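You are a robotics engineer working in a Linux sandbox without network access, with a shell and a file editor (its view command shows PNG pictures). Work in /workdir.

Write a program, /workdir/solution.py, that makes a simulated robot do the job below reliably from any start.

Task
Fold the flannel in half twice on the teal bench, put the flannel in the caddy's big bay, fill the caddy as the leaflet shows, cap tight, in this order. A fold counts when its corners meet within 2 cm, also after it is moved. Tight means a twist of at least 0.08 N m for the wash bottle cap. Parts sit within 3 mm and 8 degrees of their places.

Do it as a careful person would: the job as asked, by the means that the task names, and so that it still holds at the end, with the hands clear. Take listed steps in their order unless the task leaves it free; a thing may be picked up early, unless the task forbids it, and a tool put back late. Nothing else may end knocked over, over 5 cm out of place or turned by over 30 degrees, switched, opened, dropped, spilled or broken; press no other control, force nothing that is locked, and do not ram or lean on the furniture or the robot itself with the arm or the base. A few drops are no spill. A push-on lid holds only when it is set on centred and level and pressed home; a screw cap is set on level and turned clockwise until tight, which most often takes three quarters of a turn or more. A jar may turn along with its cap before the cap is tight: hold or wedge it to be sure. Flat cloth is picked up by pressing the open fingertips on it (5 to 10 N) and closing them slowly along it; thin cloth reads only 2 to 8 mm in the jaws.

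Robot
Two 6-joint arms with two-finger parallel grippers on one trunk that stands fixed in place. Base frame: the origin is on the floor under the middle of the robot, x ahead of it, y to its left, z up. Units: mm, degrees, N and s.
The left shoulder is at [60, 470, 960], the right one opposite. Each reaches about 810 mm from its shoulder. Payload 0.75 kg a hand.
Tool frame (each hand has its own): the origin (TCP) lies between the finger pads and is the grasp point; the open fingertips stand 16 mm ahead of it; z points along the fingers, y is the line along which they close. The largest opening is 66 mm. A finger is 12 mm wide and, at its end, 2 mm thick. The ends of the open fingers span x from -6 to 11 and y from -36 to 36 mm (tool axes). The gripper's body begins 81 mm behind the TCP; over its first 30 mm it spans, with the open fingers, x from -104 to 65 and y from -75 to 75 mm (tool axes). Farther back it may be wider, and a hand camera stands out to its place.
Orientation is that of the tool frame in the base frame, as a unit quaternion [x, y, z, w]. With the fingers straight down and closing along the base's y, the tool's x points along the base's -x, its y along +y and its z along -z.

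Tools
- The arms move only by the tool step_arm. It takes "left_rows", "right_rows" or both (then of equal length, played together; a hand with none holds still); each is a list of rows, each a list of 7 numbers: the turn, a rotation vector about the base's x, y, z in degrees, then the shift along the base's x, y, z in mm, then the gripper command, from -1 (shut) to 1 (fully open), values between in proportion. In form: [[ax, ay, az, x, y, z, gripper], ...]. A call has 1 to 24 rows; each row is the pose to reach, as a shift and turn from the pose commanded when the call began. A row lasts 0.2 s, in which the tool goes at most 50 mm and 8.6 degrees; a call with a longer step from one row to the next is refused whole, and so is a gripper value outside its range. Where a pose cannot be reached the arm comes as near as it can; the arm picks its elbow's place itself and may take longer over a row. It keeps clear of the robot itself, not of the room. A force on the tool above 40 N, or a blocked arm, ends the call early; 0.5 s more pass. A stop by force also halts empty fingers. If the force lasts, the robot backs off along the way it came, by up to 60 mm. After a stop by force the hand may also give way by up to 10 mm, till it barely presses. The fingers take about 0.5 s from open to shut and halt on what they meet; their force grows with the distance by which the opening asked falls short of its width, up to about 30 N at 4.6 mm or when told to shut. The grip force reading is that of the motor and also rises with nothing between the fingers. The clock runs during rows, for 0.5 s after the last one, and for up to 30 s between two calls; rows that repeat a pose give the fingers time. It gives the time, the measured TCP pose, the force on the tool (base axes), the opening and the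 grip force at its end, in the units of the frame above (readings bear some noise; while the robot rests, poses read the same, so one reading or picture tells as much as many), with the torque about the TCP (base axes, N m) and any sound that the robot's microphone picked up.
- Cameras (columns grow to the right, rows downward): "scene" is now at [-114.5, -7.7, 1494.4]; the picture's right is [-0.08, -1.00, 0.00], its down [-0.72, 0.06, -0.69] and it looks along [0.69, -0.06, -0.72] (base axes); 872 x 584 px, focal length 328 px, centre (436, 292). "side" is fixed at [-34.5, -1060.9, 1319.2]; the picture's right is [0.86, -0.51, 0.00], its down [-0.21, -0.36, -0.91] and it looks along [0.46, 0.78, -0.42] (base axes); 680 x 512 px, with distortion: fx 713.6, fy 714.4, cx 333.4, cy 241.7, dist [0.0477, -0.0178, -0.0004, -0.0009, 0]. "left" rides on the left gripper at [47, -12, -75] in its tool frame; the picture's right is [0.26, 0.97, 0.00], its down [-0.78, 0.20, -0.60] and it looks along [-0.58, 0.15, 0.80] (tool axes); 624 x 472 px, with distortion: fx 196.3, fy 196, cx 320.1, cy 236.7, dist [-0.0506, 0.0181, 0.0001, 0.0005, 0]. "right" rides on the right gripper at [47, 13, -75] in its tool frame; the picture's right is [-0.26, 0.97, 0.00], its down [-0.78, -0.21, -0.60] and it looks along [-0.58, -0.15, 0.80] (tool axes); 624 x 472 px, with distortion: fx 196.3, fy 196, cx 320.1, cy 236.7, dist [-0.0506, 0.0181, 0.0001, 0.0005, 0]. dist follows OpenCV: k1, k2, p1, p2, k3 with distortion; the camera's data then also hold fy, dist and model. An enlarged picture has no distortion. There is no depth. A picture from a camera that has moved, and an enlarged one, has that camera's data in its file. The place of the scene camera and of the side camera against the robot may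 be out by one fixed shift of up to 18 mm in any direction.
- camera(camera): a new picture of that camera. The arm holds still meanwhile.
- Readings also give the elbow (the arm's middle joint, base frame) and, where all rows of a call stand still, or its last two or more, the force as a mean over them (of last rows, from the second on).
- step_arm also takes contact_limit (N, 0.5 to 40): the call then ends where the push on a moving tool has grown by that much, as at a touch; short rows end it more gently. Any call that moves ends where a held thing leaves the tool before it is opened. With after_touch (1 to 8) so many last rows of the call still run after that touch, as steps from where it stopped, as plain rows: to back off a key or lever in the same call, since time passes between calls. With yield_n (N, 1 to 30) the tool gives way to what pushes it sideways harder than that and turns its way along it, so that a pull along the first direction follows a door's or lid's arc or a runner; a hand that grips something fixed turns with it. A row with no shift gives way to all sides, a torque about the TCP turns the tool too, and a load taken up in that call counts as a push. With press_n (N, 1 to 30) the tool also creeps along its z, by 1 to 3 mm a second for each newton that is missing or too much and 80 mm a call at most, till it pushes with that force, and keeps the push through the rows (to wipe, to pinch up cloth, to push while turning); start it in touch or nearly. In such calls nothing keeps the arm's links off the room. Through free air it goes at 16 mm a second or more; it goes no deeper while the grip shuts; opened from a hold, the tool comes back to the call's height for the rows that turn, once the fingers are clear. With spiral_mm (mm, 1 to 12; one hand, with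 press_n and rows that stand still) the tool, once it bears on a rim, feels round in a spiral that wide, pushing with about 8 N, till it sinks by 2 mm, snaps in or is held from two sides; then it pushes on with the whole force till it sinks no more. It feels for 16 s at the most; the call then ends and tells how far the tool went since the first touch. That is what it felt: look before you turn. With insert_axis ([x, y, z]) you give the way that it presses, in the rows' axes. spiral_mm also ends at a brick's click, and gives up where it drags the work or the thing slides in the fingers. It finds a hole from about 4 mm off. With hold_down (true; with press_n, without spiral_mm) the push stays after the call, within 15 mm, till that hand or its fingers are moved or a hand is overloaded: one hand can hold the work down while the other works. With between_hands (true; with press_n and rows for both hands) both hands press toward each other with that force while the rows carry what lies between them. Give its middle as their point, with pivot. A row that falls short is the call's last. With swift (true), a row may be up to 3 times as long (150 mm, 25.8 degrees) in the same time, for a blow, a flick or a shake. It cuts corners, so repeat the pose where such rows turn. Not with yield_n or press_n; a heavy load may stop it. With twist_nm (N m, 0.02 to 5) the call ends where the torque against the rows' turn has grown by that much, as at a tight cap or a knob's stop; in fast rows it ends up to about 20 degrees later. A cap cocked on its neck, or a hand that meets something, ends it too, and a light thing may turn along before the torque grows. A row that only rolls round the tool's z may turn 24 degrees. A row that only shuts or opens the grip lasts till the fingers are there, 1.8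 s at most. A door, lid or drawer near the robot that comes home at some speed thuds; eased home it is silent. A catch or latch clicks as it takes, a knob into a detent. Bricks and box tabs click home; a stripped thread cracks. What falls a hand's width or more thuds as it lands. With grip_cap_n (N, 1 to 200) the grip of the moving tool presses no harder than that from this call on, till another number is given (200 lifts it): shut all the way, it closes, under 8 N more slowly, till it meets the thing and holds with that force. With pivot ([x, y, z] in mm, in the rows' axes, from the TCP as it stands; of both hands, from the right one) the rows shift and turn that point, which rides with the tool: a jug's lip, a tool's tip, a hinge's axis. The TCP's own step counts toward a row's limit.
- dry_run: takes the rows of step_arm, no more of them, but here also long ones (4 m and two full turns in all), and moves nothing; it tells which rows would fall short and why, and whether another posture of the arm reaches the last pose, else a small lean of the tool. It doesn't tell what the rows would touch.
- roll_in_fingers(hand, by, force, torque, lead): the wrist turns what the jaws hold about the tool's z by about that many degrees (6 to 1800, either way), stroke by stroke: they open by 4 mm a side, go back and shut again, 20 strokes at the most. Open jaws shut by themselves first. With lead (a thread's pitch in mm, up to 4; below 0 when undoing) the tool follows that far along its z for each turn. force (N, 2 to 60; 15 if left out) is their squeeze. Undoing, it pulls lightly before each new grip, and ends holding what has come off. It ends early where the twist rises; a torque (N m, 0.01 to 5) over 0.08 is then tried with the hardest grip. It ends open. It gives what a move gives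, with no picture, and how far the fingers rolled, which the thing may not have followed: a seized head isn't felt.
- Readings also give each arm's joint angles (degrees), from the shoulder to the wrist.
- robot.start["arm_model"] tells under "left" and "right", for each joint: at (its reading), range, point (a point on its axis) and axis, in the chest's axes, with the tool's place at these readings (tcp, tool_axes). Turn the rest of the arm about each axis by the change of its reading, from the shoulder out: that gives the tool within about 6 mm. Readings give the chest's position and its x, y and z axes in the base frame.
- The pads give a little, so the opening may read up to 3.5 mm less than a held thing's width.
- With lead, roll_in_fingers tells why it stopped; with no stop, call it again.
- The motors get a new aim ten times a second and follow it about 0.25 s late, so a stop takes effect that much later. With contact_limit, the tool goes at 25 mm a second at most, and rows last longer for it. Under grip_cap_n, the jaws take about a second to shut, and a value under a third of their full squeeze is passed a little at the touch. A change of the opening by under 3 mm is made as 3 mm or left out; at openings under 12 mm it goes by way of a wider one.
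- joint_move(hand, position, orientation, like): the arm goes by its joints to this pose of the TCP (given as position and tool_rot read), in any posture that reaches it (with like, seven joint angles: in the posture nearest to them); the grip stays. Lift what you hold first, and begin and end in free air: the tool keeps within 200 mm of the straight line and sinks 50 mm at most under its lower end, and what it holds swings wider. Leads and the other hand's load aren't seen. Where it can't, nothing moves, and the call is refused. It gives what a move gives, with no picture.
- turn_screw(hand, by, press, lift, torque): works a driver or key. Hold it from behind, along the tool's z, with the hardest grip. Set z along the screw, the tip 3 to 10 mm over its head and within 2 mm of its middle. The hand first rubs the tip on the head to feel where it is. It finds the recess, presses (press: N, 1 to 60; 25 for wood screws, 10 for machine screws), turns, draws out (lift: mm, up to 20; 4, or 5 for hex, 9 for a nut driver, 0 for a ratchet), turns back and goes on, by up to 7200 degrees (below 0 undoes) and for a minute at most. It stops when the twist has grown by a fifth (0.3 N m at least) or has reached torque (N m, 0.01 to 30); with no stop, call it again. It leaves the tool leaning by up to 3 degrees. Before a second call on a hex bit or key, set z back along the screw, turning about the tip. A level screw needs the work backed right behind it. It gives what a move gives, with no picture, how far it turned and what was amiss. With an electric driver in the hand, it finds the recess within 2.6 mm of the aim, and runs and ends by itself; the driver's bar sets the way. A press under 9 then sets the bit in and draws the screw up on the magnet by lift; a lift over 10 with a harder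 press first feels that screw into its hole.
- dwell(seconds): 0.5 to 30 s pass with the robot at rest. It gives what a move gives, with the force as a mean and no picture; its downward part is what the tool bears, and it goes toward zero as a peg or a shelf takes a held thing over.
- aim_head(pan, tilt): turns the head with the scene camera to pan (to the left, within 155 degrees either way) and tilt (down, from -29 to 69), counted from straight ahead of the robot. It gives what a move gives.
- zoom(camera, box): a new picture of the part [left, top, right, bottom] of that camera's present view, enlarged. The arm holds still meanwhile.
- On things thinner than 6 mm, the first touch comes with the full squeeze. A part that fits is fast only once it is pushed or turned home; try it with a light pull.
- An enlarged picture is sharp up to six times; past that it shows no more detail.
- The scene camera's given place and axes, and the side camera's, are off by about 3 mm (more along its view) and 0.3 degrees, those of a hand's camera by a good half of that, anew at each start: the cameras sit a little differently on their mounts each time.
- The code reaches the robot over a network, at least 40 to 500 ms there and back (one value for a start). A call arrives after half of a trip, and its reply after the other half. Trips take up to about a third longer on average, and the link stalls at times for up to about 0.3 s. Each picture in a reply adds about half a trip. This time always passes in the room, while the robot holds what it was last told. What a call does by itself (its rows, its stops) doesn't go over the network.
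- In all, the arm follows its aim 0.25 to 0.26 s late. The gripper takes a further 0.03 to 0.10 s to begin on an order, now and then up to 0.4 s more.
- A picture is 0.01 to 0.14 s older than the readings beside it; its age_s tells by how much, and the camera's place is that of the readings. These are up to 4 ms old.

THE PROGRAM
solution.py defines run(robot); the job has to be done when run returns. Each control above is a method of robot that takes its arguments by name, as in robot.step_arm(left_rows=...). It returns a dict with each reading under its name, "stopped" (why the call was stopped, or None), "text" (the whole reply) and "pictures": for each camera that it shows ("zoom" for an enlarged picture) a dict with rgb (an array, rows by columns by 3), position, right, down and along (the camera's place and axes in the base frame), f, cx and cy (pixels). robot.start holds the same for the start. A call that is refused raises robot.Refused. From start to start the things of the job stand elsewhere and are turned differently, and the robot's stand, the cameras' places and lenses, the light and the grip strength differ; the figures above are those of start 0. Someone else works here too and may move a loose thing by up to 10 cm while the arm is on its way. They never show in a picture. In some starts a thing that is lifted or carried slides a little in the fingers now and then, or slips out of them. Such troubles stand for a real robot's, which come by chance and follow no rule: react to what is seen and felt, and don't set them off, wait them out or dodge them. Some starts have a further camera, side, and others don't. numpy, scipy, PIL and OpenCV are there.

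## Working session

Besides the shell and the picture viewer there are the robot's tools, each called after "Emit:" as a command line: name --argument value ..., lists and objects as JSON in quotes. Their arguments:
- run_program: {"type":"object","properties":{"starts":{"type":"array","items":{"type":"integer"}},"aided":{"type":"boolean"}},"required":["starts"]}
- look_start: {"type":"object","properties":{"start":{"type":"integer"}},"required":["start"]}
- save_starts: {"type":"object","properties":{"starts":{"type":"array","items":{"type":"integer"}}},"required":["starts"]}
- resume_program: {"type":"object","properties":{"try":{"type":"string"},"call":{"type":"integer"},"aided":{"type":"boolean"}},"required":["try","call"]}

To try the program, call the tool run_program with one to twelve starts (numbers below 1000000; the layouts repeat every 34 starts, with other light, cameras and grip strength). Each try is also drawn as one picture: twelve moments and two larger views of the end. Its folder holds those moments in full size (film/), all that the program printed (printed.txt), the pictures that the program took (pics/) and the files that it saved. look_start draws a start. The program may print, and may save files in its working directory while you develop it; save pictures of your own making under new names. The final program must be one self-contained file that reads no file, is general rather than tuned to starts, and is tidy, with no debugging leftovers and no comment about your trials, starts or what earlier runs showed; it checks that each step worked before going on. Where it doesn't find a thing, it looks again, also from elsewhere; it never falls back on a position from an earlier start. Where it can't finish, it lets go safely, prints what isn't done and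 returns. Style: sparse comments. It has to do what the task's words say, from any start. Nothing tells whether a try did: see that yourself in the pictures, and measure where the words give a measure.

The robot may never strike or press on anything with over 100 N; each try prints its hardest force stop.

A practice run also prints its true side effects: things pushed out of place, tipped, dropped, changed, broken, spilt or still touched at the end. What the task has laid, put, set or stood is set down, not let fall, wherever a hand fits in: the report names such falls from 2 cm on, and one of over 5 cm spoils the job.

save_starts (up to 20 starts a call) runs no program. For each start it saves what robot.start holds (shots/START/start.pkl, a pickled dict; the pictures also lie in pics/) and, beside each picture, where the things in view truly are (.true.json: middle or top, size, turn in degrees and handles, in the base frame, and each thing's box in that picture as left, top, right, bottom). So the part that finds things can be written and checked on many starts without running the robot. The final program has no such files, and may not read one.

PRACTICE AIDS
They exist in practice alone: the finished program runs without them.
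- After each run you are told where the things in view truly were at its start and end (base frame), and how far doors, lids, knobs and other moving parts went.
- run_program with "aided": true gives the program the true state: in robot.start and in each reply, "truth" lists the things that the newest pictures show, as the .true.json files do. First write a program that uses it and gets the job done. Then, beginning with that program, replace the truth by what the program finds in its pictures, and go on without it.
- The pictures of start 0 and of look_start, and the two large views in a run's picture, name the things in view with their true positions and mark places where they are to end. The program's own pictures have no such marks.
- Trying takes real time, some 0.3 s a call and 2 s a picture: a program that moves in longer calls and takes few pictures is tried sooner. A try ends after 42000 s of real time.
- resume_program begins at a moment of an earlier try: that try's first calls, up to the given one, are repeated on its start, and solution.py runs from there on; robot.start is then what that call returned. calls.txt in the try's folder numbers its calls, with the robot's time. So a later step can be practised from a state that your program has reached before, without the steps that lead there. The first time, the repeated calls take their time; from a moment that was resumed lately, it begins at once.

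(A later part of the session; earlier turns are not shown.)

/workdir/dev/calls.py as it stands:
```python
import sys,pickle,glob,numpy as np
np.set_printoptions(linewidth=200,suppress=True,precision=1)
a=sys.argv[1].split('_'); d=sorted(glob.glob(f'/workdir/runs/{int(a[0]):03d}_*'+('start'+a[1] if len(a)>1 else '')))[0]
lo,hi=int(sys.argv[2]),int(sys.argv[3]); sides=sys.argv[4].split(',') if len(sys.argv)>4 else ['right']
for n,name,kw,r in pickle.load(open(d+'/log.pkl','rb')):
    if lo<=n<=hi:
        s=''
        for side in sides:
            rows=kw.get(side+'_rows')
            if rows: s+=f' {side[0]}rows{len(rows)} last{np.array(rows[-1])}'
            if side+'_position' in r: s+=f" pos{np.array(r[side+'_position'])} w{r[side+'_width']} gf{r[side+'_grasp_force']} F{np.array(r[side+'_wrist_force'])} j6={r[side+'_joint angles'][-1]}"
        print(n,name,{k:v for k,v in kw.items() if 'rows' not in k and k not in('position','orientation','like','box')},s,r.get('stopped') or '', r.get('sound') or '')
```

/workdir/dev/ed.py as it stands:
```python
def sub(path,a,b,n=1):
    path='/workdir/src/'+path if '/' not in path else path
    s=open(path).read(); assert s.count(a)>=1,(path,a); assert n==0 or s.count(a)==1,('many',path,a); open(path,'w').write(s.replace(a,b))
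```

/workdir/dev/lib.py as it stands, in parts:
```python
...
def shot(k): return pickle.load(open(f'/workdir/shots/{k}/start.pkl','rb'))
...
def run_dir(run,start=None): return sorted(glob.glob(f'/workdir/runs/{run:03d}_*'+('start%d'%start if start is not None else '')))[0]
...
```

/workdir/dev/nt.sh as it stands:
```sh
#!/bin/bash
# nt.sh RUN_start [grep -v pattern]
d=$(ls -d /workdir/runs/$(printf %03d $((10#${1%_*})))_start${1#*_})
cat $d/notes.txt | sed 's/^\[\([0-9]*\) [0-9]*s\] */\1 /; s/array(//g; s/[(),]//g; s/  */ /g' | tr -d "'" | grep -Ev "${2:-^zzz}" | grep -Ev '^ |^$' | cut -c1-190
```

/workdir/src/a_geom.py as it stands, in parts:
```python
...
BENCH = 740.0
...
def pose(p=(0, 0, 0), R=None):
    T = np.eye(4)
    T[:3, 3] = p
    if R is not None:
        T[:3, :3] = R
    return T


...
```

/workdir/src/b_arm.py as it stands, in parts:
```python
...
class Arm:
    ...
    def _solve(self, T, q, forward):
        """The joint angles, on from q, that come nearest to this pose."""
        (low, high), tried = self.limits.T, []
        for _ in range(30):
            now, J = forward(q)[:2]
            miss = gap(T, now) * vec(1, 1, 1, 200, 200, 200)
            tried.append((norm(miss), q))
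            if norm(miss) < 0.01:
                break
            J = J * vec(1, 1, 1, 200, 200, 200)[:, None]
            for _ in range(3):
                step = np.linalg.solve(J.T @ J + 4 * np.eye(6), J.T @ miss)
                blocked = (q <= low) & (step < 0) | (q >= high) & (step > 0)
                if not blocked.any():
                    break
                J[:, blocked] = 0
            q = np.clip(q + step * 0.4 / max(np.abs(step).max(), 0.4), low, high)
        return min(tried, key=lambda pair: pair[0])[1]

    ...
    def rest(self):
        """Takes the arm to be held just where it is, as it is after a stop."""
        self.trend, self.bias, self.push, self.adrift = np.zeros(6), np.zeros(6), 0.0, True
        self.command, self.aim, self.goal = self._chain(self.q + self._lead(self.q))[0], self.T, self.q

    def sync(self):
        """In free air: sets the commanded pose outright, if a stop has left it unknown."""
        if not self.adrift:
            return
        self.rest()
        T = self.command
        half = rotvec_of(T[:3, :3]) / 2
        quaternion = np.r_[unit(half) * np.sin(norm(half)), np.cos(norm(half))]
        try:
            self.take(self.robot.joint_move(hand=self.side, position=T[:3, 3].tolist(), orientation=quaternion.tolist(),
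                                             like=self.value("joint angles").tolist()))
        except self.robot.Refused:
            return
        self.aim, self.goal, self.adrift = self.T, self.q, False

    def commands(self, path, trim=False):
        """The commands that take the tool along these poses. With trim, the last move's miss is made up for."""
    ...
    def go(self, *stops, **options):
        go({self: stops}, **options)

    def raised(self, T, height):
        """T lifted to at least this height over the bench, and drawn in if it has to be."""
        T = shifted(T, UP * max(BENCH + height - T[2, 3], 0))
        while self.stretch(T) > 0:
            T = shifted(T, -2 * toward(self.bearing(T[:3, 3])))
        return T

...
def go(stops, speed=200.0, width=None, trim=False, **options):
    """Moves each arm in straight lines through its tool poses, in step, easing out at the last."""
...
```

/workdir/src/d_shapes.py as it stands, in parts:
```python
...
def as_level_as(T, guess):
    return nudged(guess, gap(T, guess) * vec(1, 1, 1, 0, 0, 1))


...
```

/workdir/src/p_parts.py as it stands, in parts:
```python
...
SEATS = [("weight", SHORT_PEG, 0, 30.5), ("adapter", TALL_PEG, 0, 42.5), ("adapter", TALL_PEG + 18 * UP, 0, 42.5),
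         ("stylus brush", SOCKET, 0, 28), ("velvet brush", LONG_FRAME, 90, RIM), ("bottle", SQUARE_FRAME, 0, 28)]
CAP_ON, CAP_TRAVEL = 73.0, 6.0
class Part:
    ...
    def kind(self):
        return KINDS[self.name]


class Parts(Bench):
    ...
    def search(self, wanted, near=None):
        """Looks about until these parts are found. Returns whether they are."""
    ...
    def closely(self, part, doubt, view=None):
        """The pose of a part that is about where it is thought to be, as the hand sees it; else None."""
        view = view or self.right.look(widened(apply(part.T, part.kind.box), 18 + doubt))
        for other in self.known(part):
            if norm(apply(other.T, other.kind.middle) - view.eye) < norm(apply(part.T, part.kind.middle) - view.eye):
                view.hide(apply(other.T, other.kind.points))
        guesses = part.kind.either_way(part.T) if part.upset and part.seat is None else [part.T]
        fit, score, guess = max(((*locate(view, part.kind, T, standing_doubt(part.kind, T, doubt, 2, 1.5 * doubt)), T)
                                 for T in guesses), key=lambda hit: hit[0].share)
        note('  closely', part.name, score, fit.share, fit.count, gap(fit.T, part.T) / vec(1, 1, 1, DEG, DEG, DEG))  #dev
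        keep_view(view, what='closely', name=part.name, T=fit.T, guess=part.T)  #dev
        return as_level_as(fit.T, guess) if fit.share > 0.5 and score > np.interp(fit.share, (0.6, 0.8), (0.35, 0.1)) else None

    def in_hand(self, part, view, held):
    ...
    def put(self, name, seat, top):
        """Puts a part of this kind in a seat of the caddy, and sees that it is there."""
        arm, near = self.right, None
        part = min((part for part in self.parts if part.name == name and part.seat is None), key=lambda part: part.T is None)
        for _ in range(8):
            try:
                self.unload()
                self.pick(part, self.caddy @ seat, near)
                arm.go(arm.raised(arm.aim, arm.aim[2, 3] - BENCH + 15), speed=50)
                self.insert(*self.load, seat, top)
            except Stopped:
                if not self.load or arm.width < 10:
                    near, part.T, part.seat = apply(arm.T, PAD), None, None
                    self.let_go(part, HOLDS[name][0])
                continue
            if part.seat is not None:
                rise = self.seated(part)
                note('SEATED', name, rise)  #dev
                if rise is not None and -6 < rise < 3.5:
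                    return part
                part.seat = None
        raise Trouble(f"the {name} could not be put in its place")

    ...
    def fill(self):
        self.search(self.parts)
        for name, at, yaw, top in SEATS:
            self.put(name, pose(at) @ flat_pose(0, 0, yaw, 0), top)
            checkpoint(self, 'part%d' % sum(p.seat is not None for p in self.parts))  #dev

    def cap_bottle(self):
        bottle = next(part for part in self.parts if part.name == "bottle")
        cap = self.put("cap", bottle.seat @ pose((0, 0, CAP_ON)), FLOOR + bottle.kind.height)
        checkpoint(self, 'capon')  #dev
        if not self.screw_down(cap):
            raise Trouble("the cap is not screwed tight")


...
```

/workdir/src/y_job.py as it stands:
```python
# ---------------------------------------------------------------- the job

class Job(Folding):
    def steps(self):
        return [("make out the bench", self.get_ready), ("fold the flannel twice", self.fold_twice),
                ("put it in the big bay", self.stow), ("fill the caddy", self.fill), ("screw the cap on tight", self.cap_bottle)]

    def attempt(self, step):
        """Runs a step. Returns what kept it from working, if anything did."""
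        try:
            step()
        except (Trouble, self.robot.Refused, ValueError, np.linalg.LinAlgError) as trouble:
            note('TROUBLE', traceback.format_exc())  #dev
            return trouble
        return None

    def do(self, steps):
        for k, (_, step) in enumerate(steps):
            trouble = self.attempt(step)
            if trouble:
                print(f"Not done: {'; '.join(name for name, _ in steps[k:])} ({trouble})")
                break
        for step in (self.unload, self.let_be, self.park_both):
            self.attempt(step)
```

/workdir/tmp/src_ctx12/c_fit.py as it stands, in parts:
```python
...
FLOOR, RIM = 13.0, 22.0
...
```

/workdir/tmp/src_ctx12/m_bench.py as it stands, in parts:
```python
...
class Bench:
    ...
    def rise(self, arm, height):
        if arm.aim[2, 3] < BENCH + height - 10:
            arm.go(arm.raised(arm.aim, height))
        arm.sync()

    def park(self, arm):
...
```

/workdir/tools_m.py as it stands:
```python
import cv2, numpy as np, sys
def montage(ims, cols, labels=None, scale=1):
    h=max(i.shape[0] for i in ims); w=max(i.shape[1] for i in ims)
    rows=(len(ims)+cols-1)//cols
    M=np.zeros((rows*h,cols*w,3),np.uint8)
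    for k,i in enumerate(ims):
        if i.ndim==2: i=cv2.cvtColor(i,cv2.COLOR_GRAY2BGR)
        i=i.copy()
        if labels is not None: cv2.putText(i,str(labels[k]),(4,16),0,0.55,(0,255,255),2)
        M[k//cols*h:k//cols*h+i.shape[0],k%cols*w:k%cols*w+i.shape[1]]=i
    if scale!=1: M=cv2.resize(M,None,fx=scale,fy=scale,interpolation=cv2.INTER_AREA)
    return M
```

```bash
cd /workdir/dev; ./nt.sh 103_42; python3 calls.py 103_42 1 6 left | cut -c1-200; for r in 73 41 40 48 36; do echo == $r; ./nt.sh 103_$r 'settle|sight|caddy|TRUE|CHECK|entered|  down|^[0-9]* down|gripped' | awk '/pick/{p=1} p' | grep -Ev "closely [a-z ]* [01].[0-9]* (0.[7-9]|1.0)|in hand [a-z ]* [01].[0-9]* (0.[7-9]|1.0)|torque grew|twist" | cut -c1-120; done
```

```text
2 STOPPED left hand out of reach approached as far as the arm can
2 TROUBLE Traceback most recent call last:
<run_path>.Stopped: left hand out of reach approached as far as the arm can
5 STOPPED left hand out of reach approached as far as the arm can
5 TROUBLE Traceback most recent call last:
<run_path>.Stopped: left hand out of reach approached as far as the arm can
5 END wall 3.08 cpu 0.66
1 joint_move {'hand': 'left'}  pos[352.6  -6.4 963.6] w65.9 gf0.1 F[ 0.1 -0.7 -0.9] j6=58.0  
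2 step_arm {}  lrows16 last[ -0.5  -1.3   0.7 -24.  457.9  59.6   1. ] pos[352.4  -4.4 976.5] w65.9 gf0.1 F[ 4.4 -6.6  4.9] j6=57.9  
3 joint_move {'hand': 'left'}  pos[352.6  -4.2 982.5] w65.9 gf0.0 F[ 4.3 -5.6  3.1] j6=57.9  
4 joint_move {'hand': 'right'}  pos[352.6  -4.2 982.4] w65.9 gf0.1 F[ 3.2 -5.6  4.6] j6=57.9  
5 step_arm {}  lrows16 last[ -0.1  -1.1   0.6 -24.  456.1  53.    1. ] pos[352.2  -3.5 984.2] w65.9 gf0.0 F[ 3.6 -5.7  4. ] j6=57.9  
== 73
33 pick weight 0.66 tilt 0.00 facing 0.03 29 28 True 30 0
35 closely weight 0.00 0.03 10 [-0.15 -0.96 0.03 0. 0.02 0. ]
37 stock bottle 0.53 0.94 77 [ 775.88 -384.33 739.77] [ 0.01 -0.01 1. ]
37 stock weight 0.98 0.77 112 [ 565.91 -431.13 739.56] [-0. 0. 1.]
37 stock stand 0.96 0.99 107 [ 648.12 -340.23 739.52] [ 0. -0.01 1. ]
37 stock adapter 0.91 0.97 78 [ 706.54 -395.95 739.9 ] [0. 0. 1.]
37 pick weight 0.54 tilt 0.00 facing -0.01 29 28 True 30 0
41 closely weight 0.73 0.69 263 [ 0.04 -0.06 0.3 -0.09 0.04 -0. ]
55 SEATED weight -2.73
55 pick adapter 21.34 tilt 0.00 facing 30.00 9.5 38 True 20 0
74 SEATED adapter -1.14
74 pick adapter 22.25 tilt 16.00 facing -0.00 9.5 38 True 20 0
96 SEATED adapter -0.69
96 pick stylus brush 1.66 tilt 0.00 facing 0.01 27.5 24.6 True 15 0
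112 SEATED stylus brush 0.79
112 pick velvet brush 13.59 tilt 0.00 facing -71.50 22 34 False 20 0
134 SEATED velvet brush 0.17
134 pick bottle 61.91 tilt 42.00 facing 6.93 72 16 True 20 35
167 SEATED bottle None
167 pick bottle 4.41 tilt 0.00 facing 0.19 48 36 False 15 0
171 closely bottle 0.71 0.66 200 [-0.11 0.27 1.6 0.21 -0.77 0.19]
184 SEATED bottle -0.12
184 pick cap 0.63 tilt 0.00 facing 15.00 9.5 27 True 12 0
200 SEATED cap 1.02
210 CAP -2.10 0 [21.0 825.0 [407.0 -234.0 834.0] 180.0 754.0 [407.0 -234.0 794.0]]
220 CAP -3.66 0 [154.0 823.0 [408.0 -234.0 832.0] 179.0 754.0 [408.0 -234.0 794.0]]
229 CAP -5.61 0 [-72.0 821.0 [407.0 -234.0 830.0] 179.0 754.0 [407.0 -234.0 794.0]]
242 CAP -5.10 1 [-116.0 820.0 [407.0 -234.0 829.0] 179.0 754.0 [407.0 -234.0 794.0]]
251 CAP -4.84 2 [-115.0 820.0 [408.0 -234.0 829.0] 180.0 754.0 [408.0 -234.0 794.0]]
254 END wall 558.49 cpu 40.33
== 41
32 pick weight 0.42 tilt 0.00 facing 14.98 29 28 True 30 0
36 closely weight 0.71 0.69 258 [-0.04 0.04 -0.2 -0.14 0.06 -0. ]
50 SEATED weight -2.49
50 pick adapter 19.30 tilt 0.00 facing 14.99 9.5 38 True 20 0
67 SEATED adapter -0.83
67 pick adapter 8.56 tilt 0.00 facing 29.99 9.5 38 True 20 0
69 closely adapter 0.00 0.00 0 [ 0.36 -0.48 0.35 -0.01 0.01 0. ]
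71 stock bottle 0.46 0.76 84 [ 380.28 -220.93 739.86] [ 0. -0.01 1. ]
71 stock stylus brush 0.81 0.89 55 [ 397.41 -401.87 739.88] [ 0. -0. 1.]
71 stock adapter 0.95 0.73 88 [ 303.26 -352.8 739.66] [ 0.01 -0.01 1. ]
71 pick adapter 8.12 tilt 0.00 facing 30.00 9.5 38 True 20 0
87 SEATED adapter -0.15
87 pick stylus brush 2.03 tilt 0.00 facing 14.98 27.5 24.6 True 15 0
103 SEATED stylus brush 1.23
103 pick velvet brush 37.30 tilt 16.00 facing 65.73 22 34 False 20 0
125 SEATED velvet brush 0.47
125 pick bottle 4.34 tilt 0.00 facing 73.57 48 36 False 15 0
129 closely bottle 0.81 0.60 178 [-0.24 0.26 -0.35 0.59 -0.12 -0.16]
142 closely bottle 0.68 0.68 202 [-0.35 0.68 1.56 0.35 -0.14 -0.05]
142 SEATED bottle 1.09
142 pick cap 15.80 tilt 23.00 facing 14.99 9.5 27 True 12 0
160 SEATED cap -0.38
170 CAP -1.11 0 [176.0 825.0 [257.0 -135.0 834.0] -91.0 754.0 [257.0 -135.0 794.0]]
180 CAP -3.04 0 [-50.0 823.0 [258.0 -135.0 832.0] -91.0 754.0 [258.0 -135.0 794.0]]
190 CAP -5.07 0 [85.0 821.0 [258.0 -135.0 830.0] -91.0 754.0 [258.0 -135.0 794.0]]
199 CAP -5.29 1 [45.0 821.0 [258.0 -134.0 830.0] -90.0 754.0 [258.0 -134.0 794.0]]
206 CAP -4.80 2 [40.0 820.0 [258.0 -135.0 829.0] -91.0 754.0 [258.0 -135.0 794.0]]
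209 END wall 521.51 cpu 37.89
== 40
32 pick weight 4.50 tilt 8.00 facing 15.00 29 28 True 30 0
34 closely weight 0.65 0.66 244 [ 1.29 -0.79 -4.48 0. -0.11 -0. ]
36 closely weight 0.70 0.64 228 [-0.13 0.07 0.46 -0. -0.15 -0. ]
42 STOP stopped in row 4 right hand: the held thing left the tool; the commanded pose is now the measured one
42 STOPPED stopped in row 4 right hand: the held thing left the tool; the commanded pose is now the measured one
47 stock weight 0.81 0.79 124 [ 492.95 -354.02 738.64] [-0. 0. 1.]
47 stock stylus brush 0.88 0.94 32 [ 655.18 -206.35 739.92] [ 0. -0.01 1. ]
47 stock stand 0.96 0.91 53 [ 593.94 -236.15 739.94] [ 0.01 -0. 1. ]
47 stock adapter 0.84 0.85 85 [ 518.31 -227.49 739.91] [-0. -0.01 1. ]
47 stock cap 0.57 1.00 50 [ 498.2 -288.65 740.14] [0. 0.01 1. ]
47 pick weight 4.49 tilt 8.00 facing 14.99 29 28 True 30 0
49 closely weight 0.65 0.64 238 [ 0.46 -0.36 -4.15 0.05 0.48 -0. ]
51 closely weight 0.70 0.69 249 [ 0.15 -0.12 -0.07 0. 0.74 -0. ]
57 in hand weight 0.81 0.67 180 [ 2.29 0.16 -2.31 -0.01 0.99 0.02]
64 closely weight 0.85 0.66 236 [ 1.08 -0.11 -2.4 -0.12 0.14 -0. ]
64 SEATED weight -2.56
64 pick adapter 19.10 tilt 0.00 facing 30.00 9.5 38 True 20 0
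83 SEATED adapter -0.61
83 pick adapter 21.08 tilt 16.00 facing 14.99 9.5 38 True 20 0
102 SEATED adapter 0.29
102 pick stylus brush 16.28 tilt 23.00 facing 29.99 27.5 24.6 True 15 0
120 closely stylus brush 0.99 0.60 69 [-1.08 -0.22 0.59 -0.02 -0.01 -0. ]
120 SEATED stylus brush 0.33
120 pick velvet brush 9.93 tilt 0.00 facing 71.38 22 34 False 20 0
139 SEATED velvet brush 0.50
139 pick bottle 5.06 tilt 0.00 facing -17.87 48 36 False 15 0
141 closely bottle 0.78 0.65 173 [ 0.6 -0.07 -0.84 -0.02 -0.75 -1.79]
143 closely bottle 0.78 0.66 194 [ 0.66 -0.36 -1.13 -0. -0.69 -0.48]
156 SEATED bottle 0.41
156 pick cap 0.95 tilt 0.00 facing 29.98 9.5 27 True 12 0
177 SEATED cap 1.78
186 CAP -1.25 0 [35.0 825.0 [358.0 -134.0 834.0] 88.0 754.0 [358.0 -134.0 794.0]]
194 CAP -2.88 0 [170.0 823.0 [358.0 -134.0 832.0] 89.0 754.0 [358.0 -134.0 794.0]]
202 CAP -4.43 0 [-56.0 821.0 [358.0 -134.0 830.0] 89.0 754.0 [358.0 -134.0 794.0]]
210 CAP -5.18 1 [-98.0 820.0 [358.0 -134.0 829.0] 91.0 754.0 [358.0 -134.0 794.0]]
217 CAP -4.98 2 [-100.0 820.0 [359.0 -134.0 829.0] 90.0 754.0 [359.0 -134.0 794.0]]
220 END wall 530.68 cpu 35.28
== 48
32 pick weight 0.35 tilt 0.00 facing 15.02 29 28 True 30 0
36 closely weight 0.61 0.69 258 [ 0.12 0.05 0.14 -0.23 0.11 -0. ]
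42 in hand weight 0.81 0.66 174 [ 0.61 -0.43 -3.48 0.4 -0.4 0. ]
50 SEATED weight -2.41
50 pick adapter 18.88 tilt 0.00 facing 30.00 9.5 38 True 20 0
69 SEATED adapter -0.82
69 pick adapter 7.79 tilt 0.00 facing -0.01 9.5 38 True 20 0
85 SEATED adapter -0.62
85 pick stylus brush 25.01 tilt 36.00 facing 14.99 27.5 24.6 True 15 0
96 in hand stylus brush 0.73 0.63 45 [ 0.17 -0.27 0.06 0.05 -0.13 -0.04]
105 closely stylus brush 1.00 0.53 63 [ 0.88 0.41 -1.08 0.02 0.02 -0. ]
105 SEATED stylus brush -1.05
105 pick velvet brush 7.86 tilt 0.00 facing 3.22 22 34 False 20 0
122 SEATED velvet brush 0.34
122 pick bottle 5.34 tilt 0.00 facing -48.54 48 36 False 15 0
139 SEATED bottle 0.52
139 pick cap 8.38 tilt 8.00 facing 14.98 9.5 27 True 12 0
155 SEATED cap 1.74
165 CAP -1.14 0 [-80.0 825.0 [309.0 -234.0 834.0] 90.0 754.0 [309.0 -234.0 794.0]]
176 CAP -2.93 0 [54.0 823.0 [308.0 -234.0 832.0] 90.0 754.0 [308.0 -234.0 794.0]]
184 CAP -4.74 0 [-171.0 821.0 [309.0 -234.0 830.0] 90.0 754.0 [309.0 -234.0 794.0]]
194 CAP -4.75 1 [144.0 820.0 [308.0 -234.0 829.0] 89.0 754.0 [308.0 -234.0 794.0]]
202 CAP -4.99 2 [144.0 820.0 [308.0 -234.0 829.0] 89.0 754.0 [308.0 -234.0 794.0]]
205 END wall 463.13 cpu 32.45
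== 36
32 pick weight 5.97 tilt 8.00 facing 15.02 29 28 True 30 0
36 closely weight 0.77 0.63 228 [ 0.09 0.01 0.74 0.1 -0.29 -0. ]
54 closely weight 0.79 0.66 234 [ 0.4 0.78 -2.62 0.03 0.14 -0. ]
54 SEATED weight -2.54
54 pick adapter 19.36 tilt 0.00 facing 14.99 9.5 38 True 20 0
73 SEATED adapter -0.63
73 pick adapter 8.34 tilt 0.00 facing 29.99 9.5 38 True 20 0
91 SEATED adapter -0.67
91 pick stylus brush 1.70 tilt 0.00 facing 30.00 27.5 24.6 True 15 0
108 SEATED stylus brush 1.05
108 pick velvet brush 10.71 tilt 0.00 facing -36.49 22 34 False 20 0
112 closely velvet brush 0.00 0.05 12 [ 0.24 0.07 0.34 -0. -0. -1. ]
114 stock bottle 0.81 0.71 72 [ 557.86 -378.77 739.95] [-0. 0.01 1. ]
114 stock stand 0.94 0.97 68 [ 539.43 -282.36 739.87] [ 0.01 -0. 1. ]
114 stock cap 0.78 1.00 51 [ 411.08 -251.81 740.12] [ 0. -0. 1.]
116 stock bottle 0.63 0.86 122 [ 557.53 -376.41 740.05] [-0. 0.01 1. ]
116 stock velvet brush 0.94 0.72 129 [ 393.51 -417.19 739.78] [-0.01 -0. 1. ]
116 stock stand 0.98 0.97 113 [ 538.59 -281.7 739.87] [0. 0.01 1. ]
116 stock cap 0.88 0.98 59 [ 410.61 -251.27 739.98] [-0. 0. 1.]
116 pick velvet brush 10.62 tilt 0.00 facing -41.43 22 34 False 20 0
133 SEATED velvet brush -1.50
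133 pick bottle 3.52 tilt 0.00 facing -2.44 48 36 False 15 0
137 closely bottle 0.80 0.67 197 [ 0.35 0.26 -0.6 0.05 -0.66 0.05]
150 SEATED bottle 0.60
150 pick cap 4.37 tilt 0.00 facing 90.00 9.5 27 True 12 0
167 SEATED cap 1.41
178 CAP -1.83 0 [105.0 825.0 [308.0 -184.0 834.0] 178.0 754.0 [308.0 -184.0 794.0]]
187 CAP -2.77 0 [-120.0 823.0 [308.0 -184.0 832.0] 179.0 754.0 [308.0 -184.0 794.0]]
197 CAP -4.90 0 [17.0 821.0 [308.0 -184.0 830.0] 180.0 754.0 [308.0 -184.0 794.0]]
205 CAP -5.27 1 [-30.0 820.0 [308.0 -184.0 829.0] 179.0 754.0 [308.0 -184.0 794.0]]
212 CAP -4.81 2 [-30.0 820.0 [308.0 -184.0 829.0] 179.0 754.0 [308.0 -184.0 794.0]]
215 END wall 484.92 cpu 36.31
```

```bash
cd /workdir/dev && python3 - <<'EOF'
from lib import *
log=pickle.load(open(run_dir(103,42)+'/log.pkl','rb'))
for n,name,kw,r in log[:3]:
    print(n,name,{k:(v if 'rows' not in k else np.round(v[:4],1).tolist()) for k,v in kw.items()})
    print({k:v for k,v in r.items() if k.startswith('left') and k not in ('left_wrist_torque',)})
print(log[2][3]['text'][:700])
m=log[0][3]['arm_model']['left']; print(m['range'])
for k in range(34):
    s=shot(k); print(k, [np.round(s[a+'_position']).tolist() for a in('left','right')], np.round(s['left_joint angles']).tolist(), np.round(s['right_joint angles']).tolist())
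EOF
```

```text
0 start {}
{'left_position': [352.7, -6.6, 970.0], 'left_tool_rot': [0.005, 1.0, 0.019, -0.012], 'left_wrist_force': [0.3, 0.8, -1.9], 'left_width': 65.9, 'left_grasp_force': 0.0, 'left_joint angles': [58.4, 58.9, 0.0, 10.6, 0.0, 113.2, 57.9], 'left_elbow': [210.8, 224.9, 1064.1]}
1 joint_move {'hand': 'left', 'position': [352.7384469806325, -6.602263774937583, 985.8830636059533], 'orientation': [-0.004751952361990876, -0.99998095250979, -0.003159049370384081, 0.0023524396193497716], 'like': [58.4, 58.9, 0.0, 10.6, 0.0, 113.2, 57.9]}
{'left_position': [352.6, -6.4, 963.6], 'left_tool_rot': [0.004, 1.0, 0.025, -0.015], 'left_wrist_force': [0.1, -0.7, -0.9], 'left_width': 65.9, 'left_grasp_force': 0.1, 'left_joint angles': [58.4, 60.7, 0.0, 8.2, 0.0, 114.4, 58.0], 'left_elbow': [212.1, 222.0, 1055.1]}
2 step_arm {'left_rows': [[0.3, -0.1, 0.2, 15.7, 35.0, 3.7, 1.0], [0.3, -0.3, 0.3, 28.6, 68.3, 7.0, 1.0], [0.2, -0.4, 0.3, 41.4, 101.6, 10.5, 1.0], [0.2, -0.6, 0.3, 54.3, 134.9, 14.2, 1.0]]}
{'left_position': [352.4, -4.4, 976.5], 'left_tool_rot': [0.004, 1.0, 0.014, -0.009], 'left_wrist_force': [4.4, -6.6, 4.9], 'left_width': 65.9, 'left_grasp_force': 0.1, 'left_joint angles': [58.4, 62.3, 0.0, 2.1, 0.0, 117.5, 57.9], 'left_elbow': [214.0, 219.9, 1047.0], 'left hand out of reach, approached as far as the arm can': 'row 1 (row 1: joint 3 at its end (1 is at the shoulder); short by 34.0 mm and 0.0 degrees)', "left joints allow a turn about the tool's z of": [230.0, -110.0]}
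clock: 1.9
left_position: [352.4, -4.4, 976.5]
left_tool_rot: [0.004, 1.0, 0.014, -0.009]
left_wrist_force: [4.4, -6.6, 4.9]
left_wrist_torque: [-0.07, -0.07, 0.08]
left_width: 65.9
left_grasp_force: 0.1
left_joint angles: [58.4, 62.3, 0.0, 2.1, 0.0, 117.5, 57.9]
left_elbow: [214.0, 219.9, 1047.0]
left hand out of reach, approached as far as the arm can: row 1 (row 1: joint 3 at its end (1 is at the shoulder); short by 34.0 mm and 0.0 degrees)
right_position: [347.7, -378.0, 996.6]
right_tool_rot: [-0.001, 1.0, -0.002, -0.009]
right_wrist_force: [0.7, 0.9, 0.4]
right_wrist_torque: [-0.04, 0.05, -0.04]
right_width: 65.9
right_grasp_force: 0.0
right_joint angles: [17.6, -8.6, 0.0, 112.0, 0.1, 
[[-175.0, 175.0], [-104.0, 70.0], [0.0, 0.0], [2.0, 178.0], [-175.0, 175.0], [-105.0, 126.0], [-175.0, 175.0]]
0 [[282.0, 62.0, 1065.0], [286.0, -754.0, 1040.0]] [61.0, 23.0, 0.0, 56.0, 0.0, 102.0, 61.0] [-51.0, 2.0, 0.0, 92.0, -0.0, 88.0, -51.0]
1 [[270.0, 107.0, 1066.0], [363.0, -205.0, 993.0]] [60.0, 13.0, 0.0, 72.0, 0.0, 96.0, 60.0] [41.0, 10.0, 0.0, 90.0, 0.0, 81.0, 41.0]
2 [[350.0, 44.0, 981.0], [396.0, -302.0, 1040.0]] [56.0, 35.0, 0.0, 54.0, 0.0, 93.0, 55.0] [27.0, 4.0, 0.0, 89.0, 0.0, 88.0, 26.0]
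3 [[274.0, 96.0, 1062.0], [420.0, -294.0, 1025.0]] [60.0, 15.0, 0.0, 70.0, 0.0, 96.0, 60.0] [26.0, 9.0, 0.0, 85.0, -0.0, 87.0, 26.0]
4 [[343.0, 83.0, 1005.0], [389.0, -258.0, 1034.0]] [54.0, 26.0, 0.0, 64.0, 0.0, 92.0, 54.0] [33.0, 7.0, 0.0, 86.0, 0.0, 88.0, 33.0]
5 [[352.0, 20.0, 999.0], [309.0, -325.0, 1053.0]] [57.0, 43.0, 0.0, 36.0, 0.0, 103.0, 57.0] [30.0, -13.0, 0.0, 105.0, 0.0, 88.0, 30.0]
6 [[281.0, 72.0, 1068.0], [303.0, -183.0, 1077.0]] [61.0, 21.0, 0.0, 60.0, 0.0, 101.0, 61.0] [50.0, 4.0, 0.0, 82.0, 0.0, 96.0, 50.0]
7 [[278.0, 80.0, 1067.0], [351.0, -226.0, 1046.0]] [61.0, 19.0, 0.0, 63.0, 0.0, 99.0, 60.0] [40.0, 5.0, 0.0, 87.0, 0.0, 90.0, 40.0]
8 [[289.0, 14.0, 1078.0], [374.0, -390.0, 1015.0]] [63.0, 44.0, 0.0, 18.0, 0.0, 119.0, 63.0] [14.0, -5.0, 0.0, 105.0, 0.0, 82.0, 14.0]
9 [[345.0, 75.0, 1008.0], [411.0, -307.0, 989.0]] [54.0, 28.0, 0.0, 60.0, 0.0, 93.0, 54.0] [25.0, 7.0, 0.0, 95.0, 0.0, 79.0, 25.0]
10 [[343.0, 82.0, 1022.0], [397.0, -324.0, 1005.0]] [54.0, 26.0, 0.0, 61.0, 0.0, 95.0, 54.0] [24.0, 3.0, 0.0, 97.0, -0.0, 81.0, 23.0]
11 [[341.0, 94.0, 1037.0], [343.0, -239.0, 1042.0]] [53.0, 24.0, 0.0, 61.0, 0.0, 96.0, 53.0] [39.0, 2.0, 0.0, 91.0, 0.0, 88.0, 39.0]
12 [[328.0, 132.0, 1044.0], [315.0, -160.0, 1050.0]] [52.0, 15.0, 0.0, 73.0, 0.0, 93.0, 51.0] [50.0, 9.0, 0.0, 80.0, 0.0, 92.0, 50.0]
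13 [[286.0, 39.0, 1044.0], [393.0, -265.0, 1033.0]] [62.0, 29.0, 0.0, 52.0, 0.0, 101.0, 62.0] [32.0, 7.0, 0.0, 86.0, 0.0, 88.0, 31.0]
14 [[287.0, -4.0, 947.0], [360.0, -359.0, 1014.0]] [64.0, 38.0, 0.0, 55.0, 0.0, 89.0, 64.0] [20.0, -6.0, 0.0, 106.0, 0.0, 81.0, 20.0]
15 [[384.0, 164.0, 980.0], [360.0, -212.0, 1054.0]] [43.0, 19.0, 0.0, 80.0, 0.0, 83.0, 43.0] [41.0, 8.0, 0.0, 81.0, 0.0, 92.0, 40.0]
16 [[348.0, 57.0, 978.0], [415.0, -328.0, 1050.0]] [55.0, 32.0, 0.0, 59.0, 0.0, 90.0, 55.0] [22.0, 5.0, 0.0, 86.0, 0.0, 91.0, 22.0]
17 [[344.0, 78.0, 999.0], [349.0, -275.0, 1042.0]] [54.0, 27.0, 0.0, 63.0, 0.0, 91.0, 54.0] [34.0, -1.0, 0.0, 95.0, 0.0, 87.0, 34.0]
18 [[341.0, 91.0, 996.0], [346.0, -235.0, 1065.0]] [53.0, 24.0, 0.0, 69.0, 0.0, 89.0, 53.0] [39.0, 3.0, 0.0, 86.0, 0.0, 93.0, 39.0]
19 [[344.0, 78.0, 1008.0], [337.0, -305.0, 1067.0]] [54.0, 27.0, 0.0, 62.0, 0.0, 93.0, 54.0] [31.0, -6.0, 0.0, 96.0, 0.0, 92.0, 31.0]
20 [[280.0, 74.0, 1065.0], [345.0, -237.0, 1060.0]] [61.0, 20.0, 0.0, 61.0, 0.0, 100.0, 61.0] [39.0, 2.0, 0.0, 87.0, 0.0, 92.0, 39.0]
21 [[334.0, 115.0, 979.0], [309.0, -732.0, 989.0]] [52.0, 20.0, 0.0, 79.0, 0.0, 83.0, 52.0] [-46.0, 3.0, 0.0, 100.0, -0.0, 78.0, -46.0]
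22 [[326.0, 134.0, 992.0], [305.0, -180.0, 1070.0]] [52.0, 15.0, 0.0, 83.0, 0.0, 83.0, 51.0] [50.0, 5.0, 0.0, 82.0, 0.0, 94.0, 50.0]
23 [[288.0, 25.0, 1045.0], [329.0, -258.0, 1051.0]] [63.0, 32.0, 0.0, 45.0, 0.0, 104.0, 63.0] [38.0, -2.0, 0.0, 95.0, 0.0, 89.0, 38.0]
24 [[346.0, 73.0, 1026.0], [269.0, -764.0, 975.0]] [54.0, 29.0, 0.0, 56.0, 0.0, 97.0, 54.0] [-54.0, 4.0, 0.0, 102.0, -0.0, 76.0, -54.0]
25 [[348.0, 59.0, 986.0], [233.0, -782.0, 980.0]] [55.0, 31.0, 0.0, 59.0, 0.0, 91.0, 55.0] [-61.0, 2.0, 0.0, 103.0, -0.0, 76.0, -61.0]
26 [[331.0, 126.0, 1030.0], [311.0, -732.0, 1041.0]] [52.0, 16.0, 0.0, 74.0, 0.0, 91.0, 52.0] [-46.0, 2.0, 0.0, 92.0, 0.0, 88.0, -46.0]
27 [[283.0, 61.0, 1041.0], [383.0, -265.0, 1073.0]] [61.0, 23.0, 0.0, 62.0, 0.0, 97.0, 61.0] [32.0, 6.0, 0.0, 81.0, 0.0, 95.0, 32.0]
28 [[288.0, -2.0, 947.0], [332.0, -341.0, 1019.0]] [64.0, 37.0, 0.0, 56.0, 0.0, 88.0, 64.0] [25.0, -10.0, 0.0, 109.0, 0.0, 82.0, 25.0]
29 [[398.0, 124.0, 969.0], [364.0, -205.0, 995.0]] [46.0, 27.0, 0.0, 69.0, 0.0, 86.0, 45.0] [41.0, 10.0, 0.0, 89.0, 0.0, 82.0, 41.0]
30 [[346.0, 70.0, 982.0], [459.0, -366.0, 992.0]] [54.0, 29.0, 0.0, 64.0, 0.0, 89.0, 54.0] [15.0, 12.0, 0.0, 88.0, 0.0, 82.0, 14.0]
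31 [[349.0, 46.0, 975.0], [357.0, -310.0, 1051.0]] [56.0, 34.0, 0.0, 56.0, 0.0, 92.0, 55.0] [28.0, -3.0, 0.0, 96.0, 0.0, 89.0, 28.0]
32 [[284.0, 57.0, 1064.0], [265.0, -769.0, 1021.0]] [62.0, 25.0, 0.0, 55.0, 0.0, 102.0, 61.0] [-56.0, 2.0, 0.0, 95.0, -0.0, 84.0, -55.0]
33 [[332.0, 120.0, 1031.0], [351.0, -228.0, 1054.0]] [52.0, 18.0, 0.0, 72.0, 0.0, 92.0, 52.0] [40.0, 4.0, 0.0, 86.0, 0.0, 91.0, 40.0]
```

```bash
cd /workdir/dev && cat > /tmp/e.py <<'EOF'
from ed import sub
sub('b_arm.py', '''        """In free air: sets the commanded pose outright, if a stop has left it unknown."""
        if not self.adrift:
            return
        self.rest()
        T = self.command
''', '''        """In free air: sets the commanded pose outright, if a stop has left it unknown, and bends a straight elbow."""
        if not self.adrift:
            return
        self.rest()
        T = self.commands([self.raised(self.aim, -99)])[0]
''')
sub('b_arm.py', '''        except self.robot.Refused:
            return
        self.aim, self.goal, self.adrift = self.T, self.q, False
''', '''        except self.robot.Refused:
            return self.rest()
        self.command, self.aim, self.goal, self.adrift = T, self.T, self.q, False
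''')
sub('m_bench.py', '''        if arm.aim[2, 3] < BENCH + height - 10:
            arm.go(arm.raised(arm.aim, height))
        arm.sync()
''', '''        for _ in range(3):
            with suppress(Stopped):
                if arm.aim[2, 3] < BENCH + height - 10:
                    arm.go(arm.raised(arm.aim, height))
            arm.sync()
''')
sub('p_parts.py', '''        return as_level_as(fit.T, guess) if fit.share > 0.5 and score > np.interp(fit.share, (0.6, 0.8), (0.35, 0.1)) else None
''', '''        enough = np.interp(score, (0.05, 0.1, 0.35, 0.4, 0.7, 0.9), (1.1, 0.8, 0.6, 0.5, 0.5, 0.38))
        return as_level_as(fit.T, guess) if fit.share > enough else None
''')
sub('p_parts.py', '''        self.search(self.parts)
        for name, at, yaw, top in SEATS:
''', '''        self.search(self.parts)
        for name, at, yaw, top in SEATS[sum(part.seat is not None for part in self.parts):]:
''')
sub('p_parts.py', '''        bottle = next(part for part in self.parts if part.name == "bottle")
        cap = self.put("cap", bottle.seat @ pose((0, 0, CAP_ON)), FLOOR + bottle.kind.height)
''', '''        bottle, cap = (next(part for part in self.parts if part.name == name) for name in ("bottle", "cap"))
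        if cap.seat is None:
            self.put("cap", bottle.seat @ pose((0, 0, CAP_ON)), FLOOR + bottle.kind.height)
''')
sub('p_parts.py', '''                if rise is not None and -6 < rise < 3.5:
                    return part
''', '''                if rise is not None and -6 < rise < 3.5:
                    return
''')
sub('y_job.py', '''        for k, (_, step) in enumerate(steps):
            trouble = self.attempt(step)
            if trouble:
                print(f"Not done: {'; '.join(name for name, _ in steps[k:])} ({trouble})")
                break
        for step in (self.unload, self.let_be, self.park_both):
            self.attempt(step)
''', '''        for k, (_, step) in enumerate(steps):
            for _ in range(3):
                trouble = self.attempt(step)
                if not trouble:
                    break
                self.stand_back()
            else:
                print(f"Not done: {'; '.join(name for name, _ in steps[k:])} ({trouble})")
                return
        self.stand_back()

    def stand_back(self):
        for step in (self.unload, self.let_be, self.park_both):
            self.attempt(step)
''')
EOF
python3 - < /tmp/e.py; sed -n '/def screw_down/,/return stops/p' ../src/p_parts.py | head -8; ./nt.sh 103_73 'settle|sight|TRUE' | awk '$1>=134 && $1<=172'; python3 kv2.py 3 500 103_73:136,138,146,167,169,171
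```

```text
    def screw_down(self, cap):
        """Turns the cap until it is down on the bottle and twice in a row resists the twist."""
        arm = self.right
        self.known()
        arm.go(hand_pose(apply(cap.T, 45 * UP), arm.facing), width=42, speed=80)
        rise, stops = self.seated(cap), 0
        for _ in range(14):
            if rise is None or stops == 2:
134 caddy 0.85 159 [ 0.3 -0.03 -0.14 -0.07 -0.01 0.02]
134 closely velvet brush 0.43 0.85 275 [ 0.8 0.15 -0.03 -0.19 -0.06 -0.03]
134 SEATED velvet brush 0.17
134 CHECKPOINT part5
134 pick bottle 61.91 tilt 42.00 facing 6.93 72 16 True 20 35
136 closely bottle 0.59 0.85 238 [ 1.71 -0.57 -2.39 -0.46 0.17 1.29]
138 closely bottle 0.58 0.80 230 [-0.19 0.32 0.03 -0.31 0.16 -0.09]
141 gripped 14.80 18.30 [-0.55 0.61 1.2 ]
145 in hand bottle 0.47 0.91 174 [-0.1 -0.23 -0.5 0.04 0.62 0.22]
145 caddy 0.93 141 [-0.51 2.28 -0.75 0. 0.01 0.19]
148 entered [ 1.22 0.04 14.07] 15.00 [-3.4 -1.9 11.9]
150 in hand bottle 0.49 0.94 181 [ 0.54 -0.1 -0.52 -0.06 0.87 -0. ]
150 caddy 0.90 165 [ 0.1 0.19 -0.35 -0.01 -0.03 0.14]
153 entered [ 1.76 0.19 13.65] 15.00 [-4.2 -1.9 13.7]
155 in hand bottle 0.48 0.93 181 [ 0.83 -0.17 -0.99 0. 0.95 -0.1 ]
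155 caddy 0.95 175 [-0.16 -0.04 -0.05 -0. -0.04 0.01]
159 entered [ 1.66 0.57 13.62] 15.00 [-4.2 -2.1 12.8]
161 in hand bottle 0.44 0.92 181 [ 0.78 -0.13 -0.71 -0.09 0.89 -0.18]
161 caddy 0.92 166 [ 0.02 0.3 -0.36 0.01 -0.04 0.05]
163 entered [-1.14 0.19 5.58] 15.00 [ 0.2 -0.5 1.8]
164 down [0.66 0.26 0.01] [-2. -2.5 5.7]
167 caddy 0.94 164 [ 0.02 0.05 -0.2 -0.01 -0.04 0.02]
167 closely bottle 0.09 0.70 158 [ 1.17 -2.71 -0.82 -0.14 -0.15 -1.03]
167 SEATED bottle None
167 pick bottle 4.41 tilt 0.00 facing 0.19 48 36 False 15 0
169 closely bottle 0.67 0.79 218 [ 0.85 -1.35 -2.23 -0.04 -0.53 -0.36]
171 closely bottle 0.71 0.66 200 [-0.11 0.27 1.6 0.21 -0.77 0.19]
5
```

```bash
cd /workdir; wc -l dev/src/*.py src/*.py 2>/dev/null; ls; ls dev
```

```text
   242 src/a_geom.py
   330 src/b_arm.py
   224 src/c_fit.py
   196 src/d_shapes.py
    82 src/e_room.py
   110 src/f_flannel.py
   111 src/m_bench.py
   423 src/p_parts.py
   452 src/q_fold.py
    31 src/y_job.py
     3 src/z_main.py
  2204 total
build.py
dev
exp
mont.py
pics
runs
shots
show.py
solution.py
src
start0
tmp
tools_m.py
ba.pkl
ba.py
cad.py
calls.py
cc.py
corners.py
cw.py
dips.py
dry.py
ed.py
em.py
em2.py
fits.py
fl0.py
fl1.py
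fl2.py
fl3.py
geo0.py
harness.py
hem.py
hh.py
kin0.py
kv.py
kv2.py
lay.py
leaf.py
lib.py
nose.py
nt.sh
ov.py
p0.py
p1.py
p2.py
p3.py
p4.py
p5.py
p6.py
p7.py
p8.py
p9.py
pinpath.py
q2.py
q3.py
q4.py
q5.py
red.py
red2.py
red3.py
red4.py
stiff.py
sum.py
t1.py
t2.py
t3.py
t4.py
t5.py
t53.py
t6.py
t_hide.py
top.py
x.py
zc.py
```

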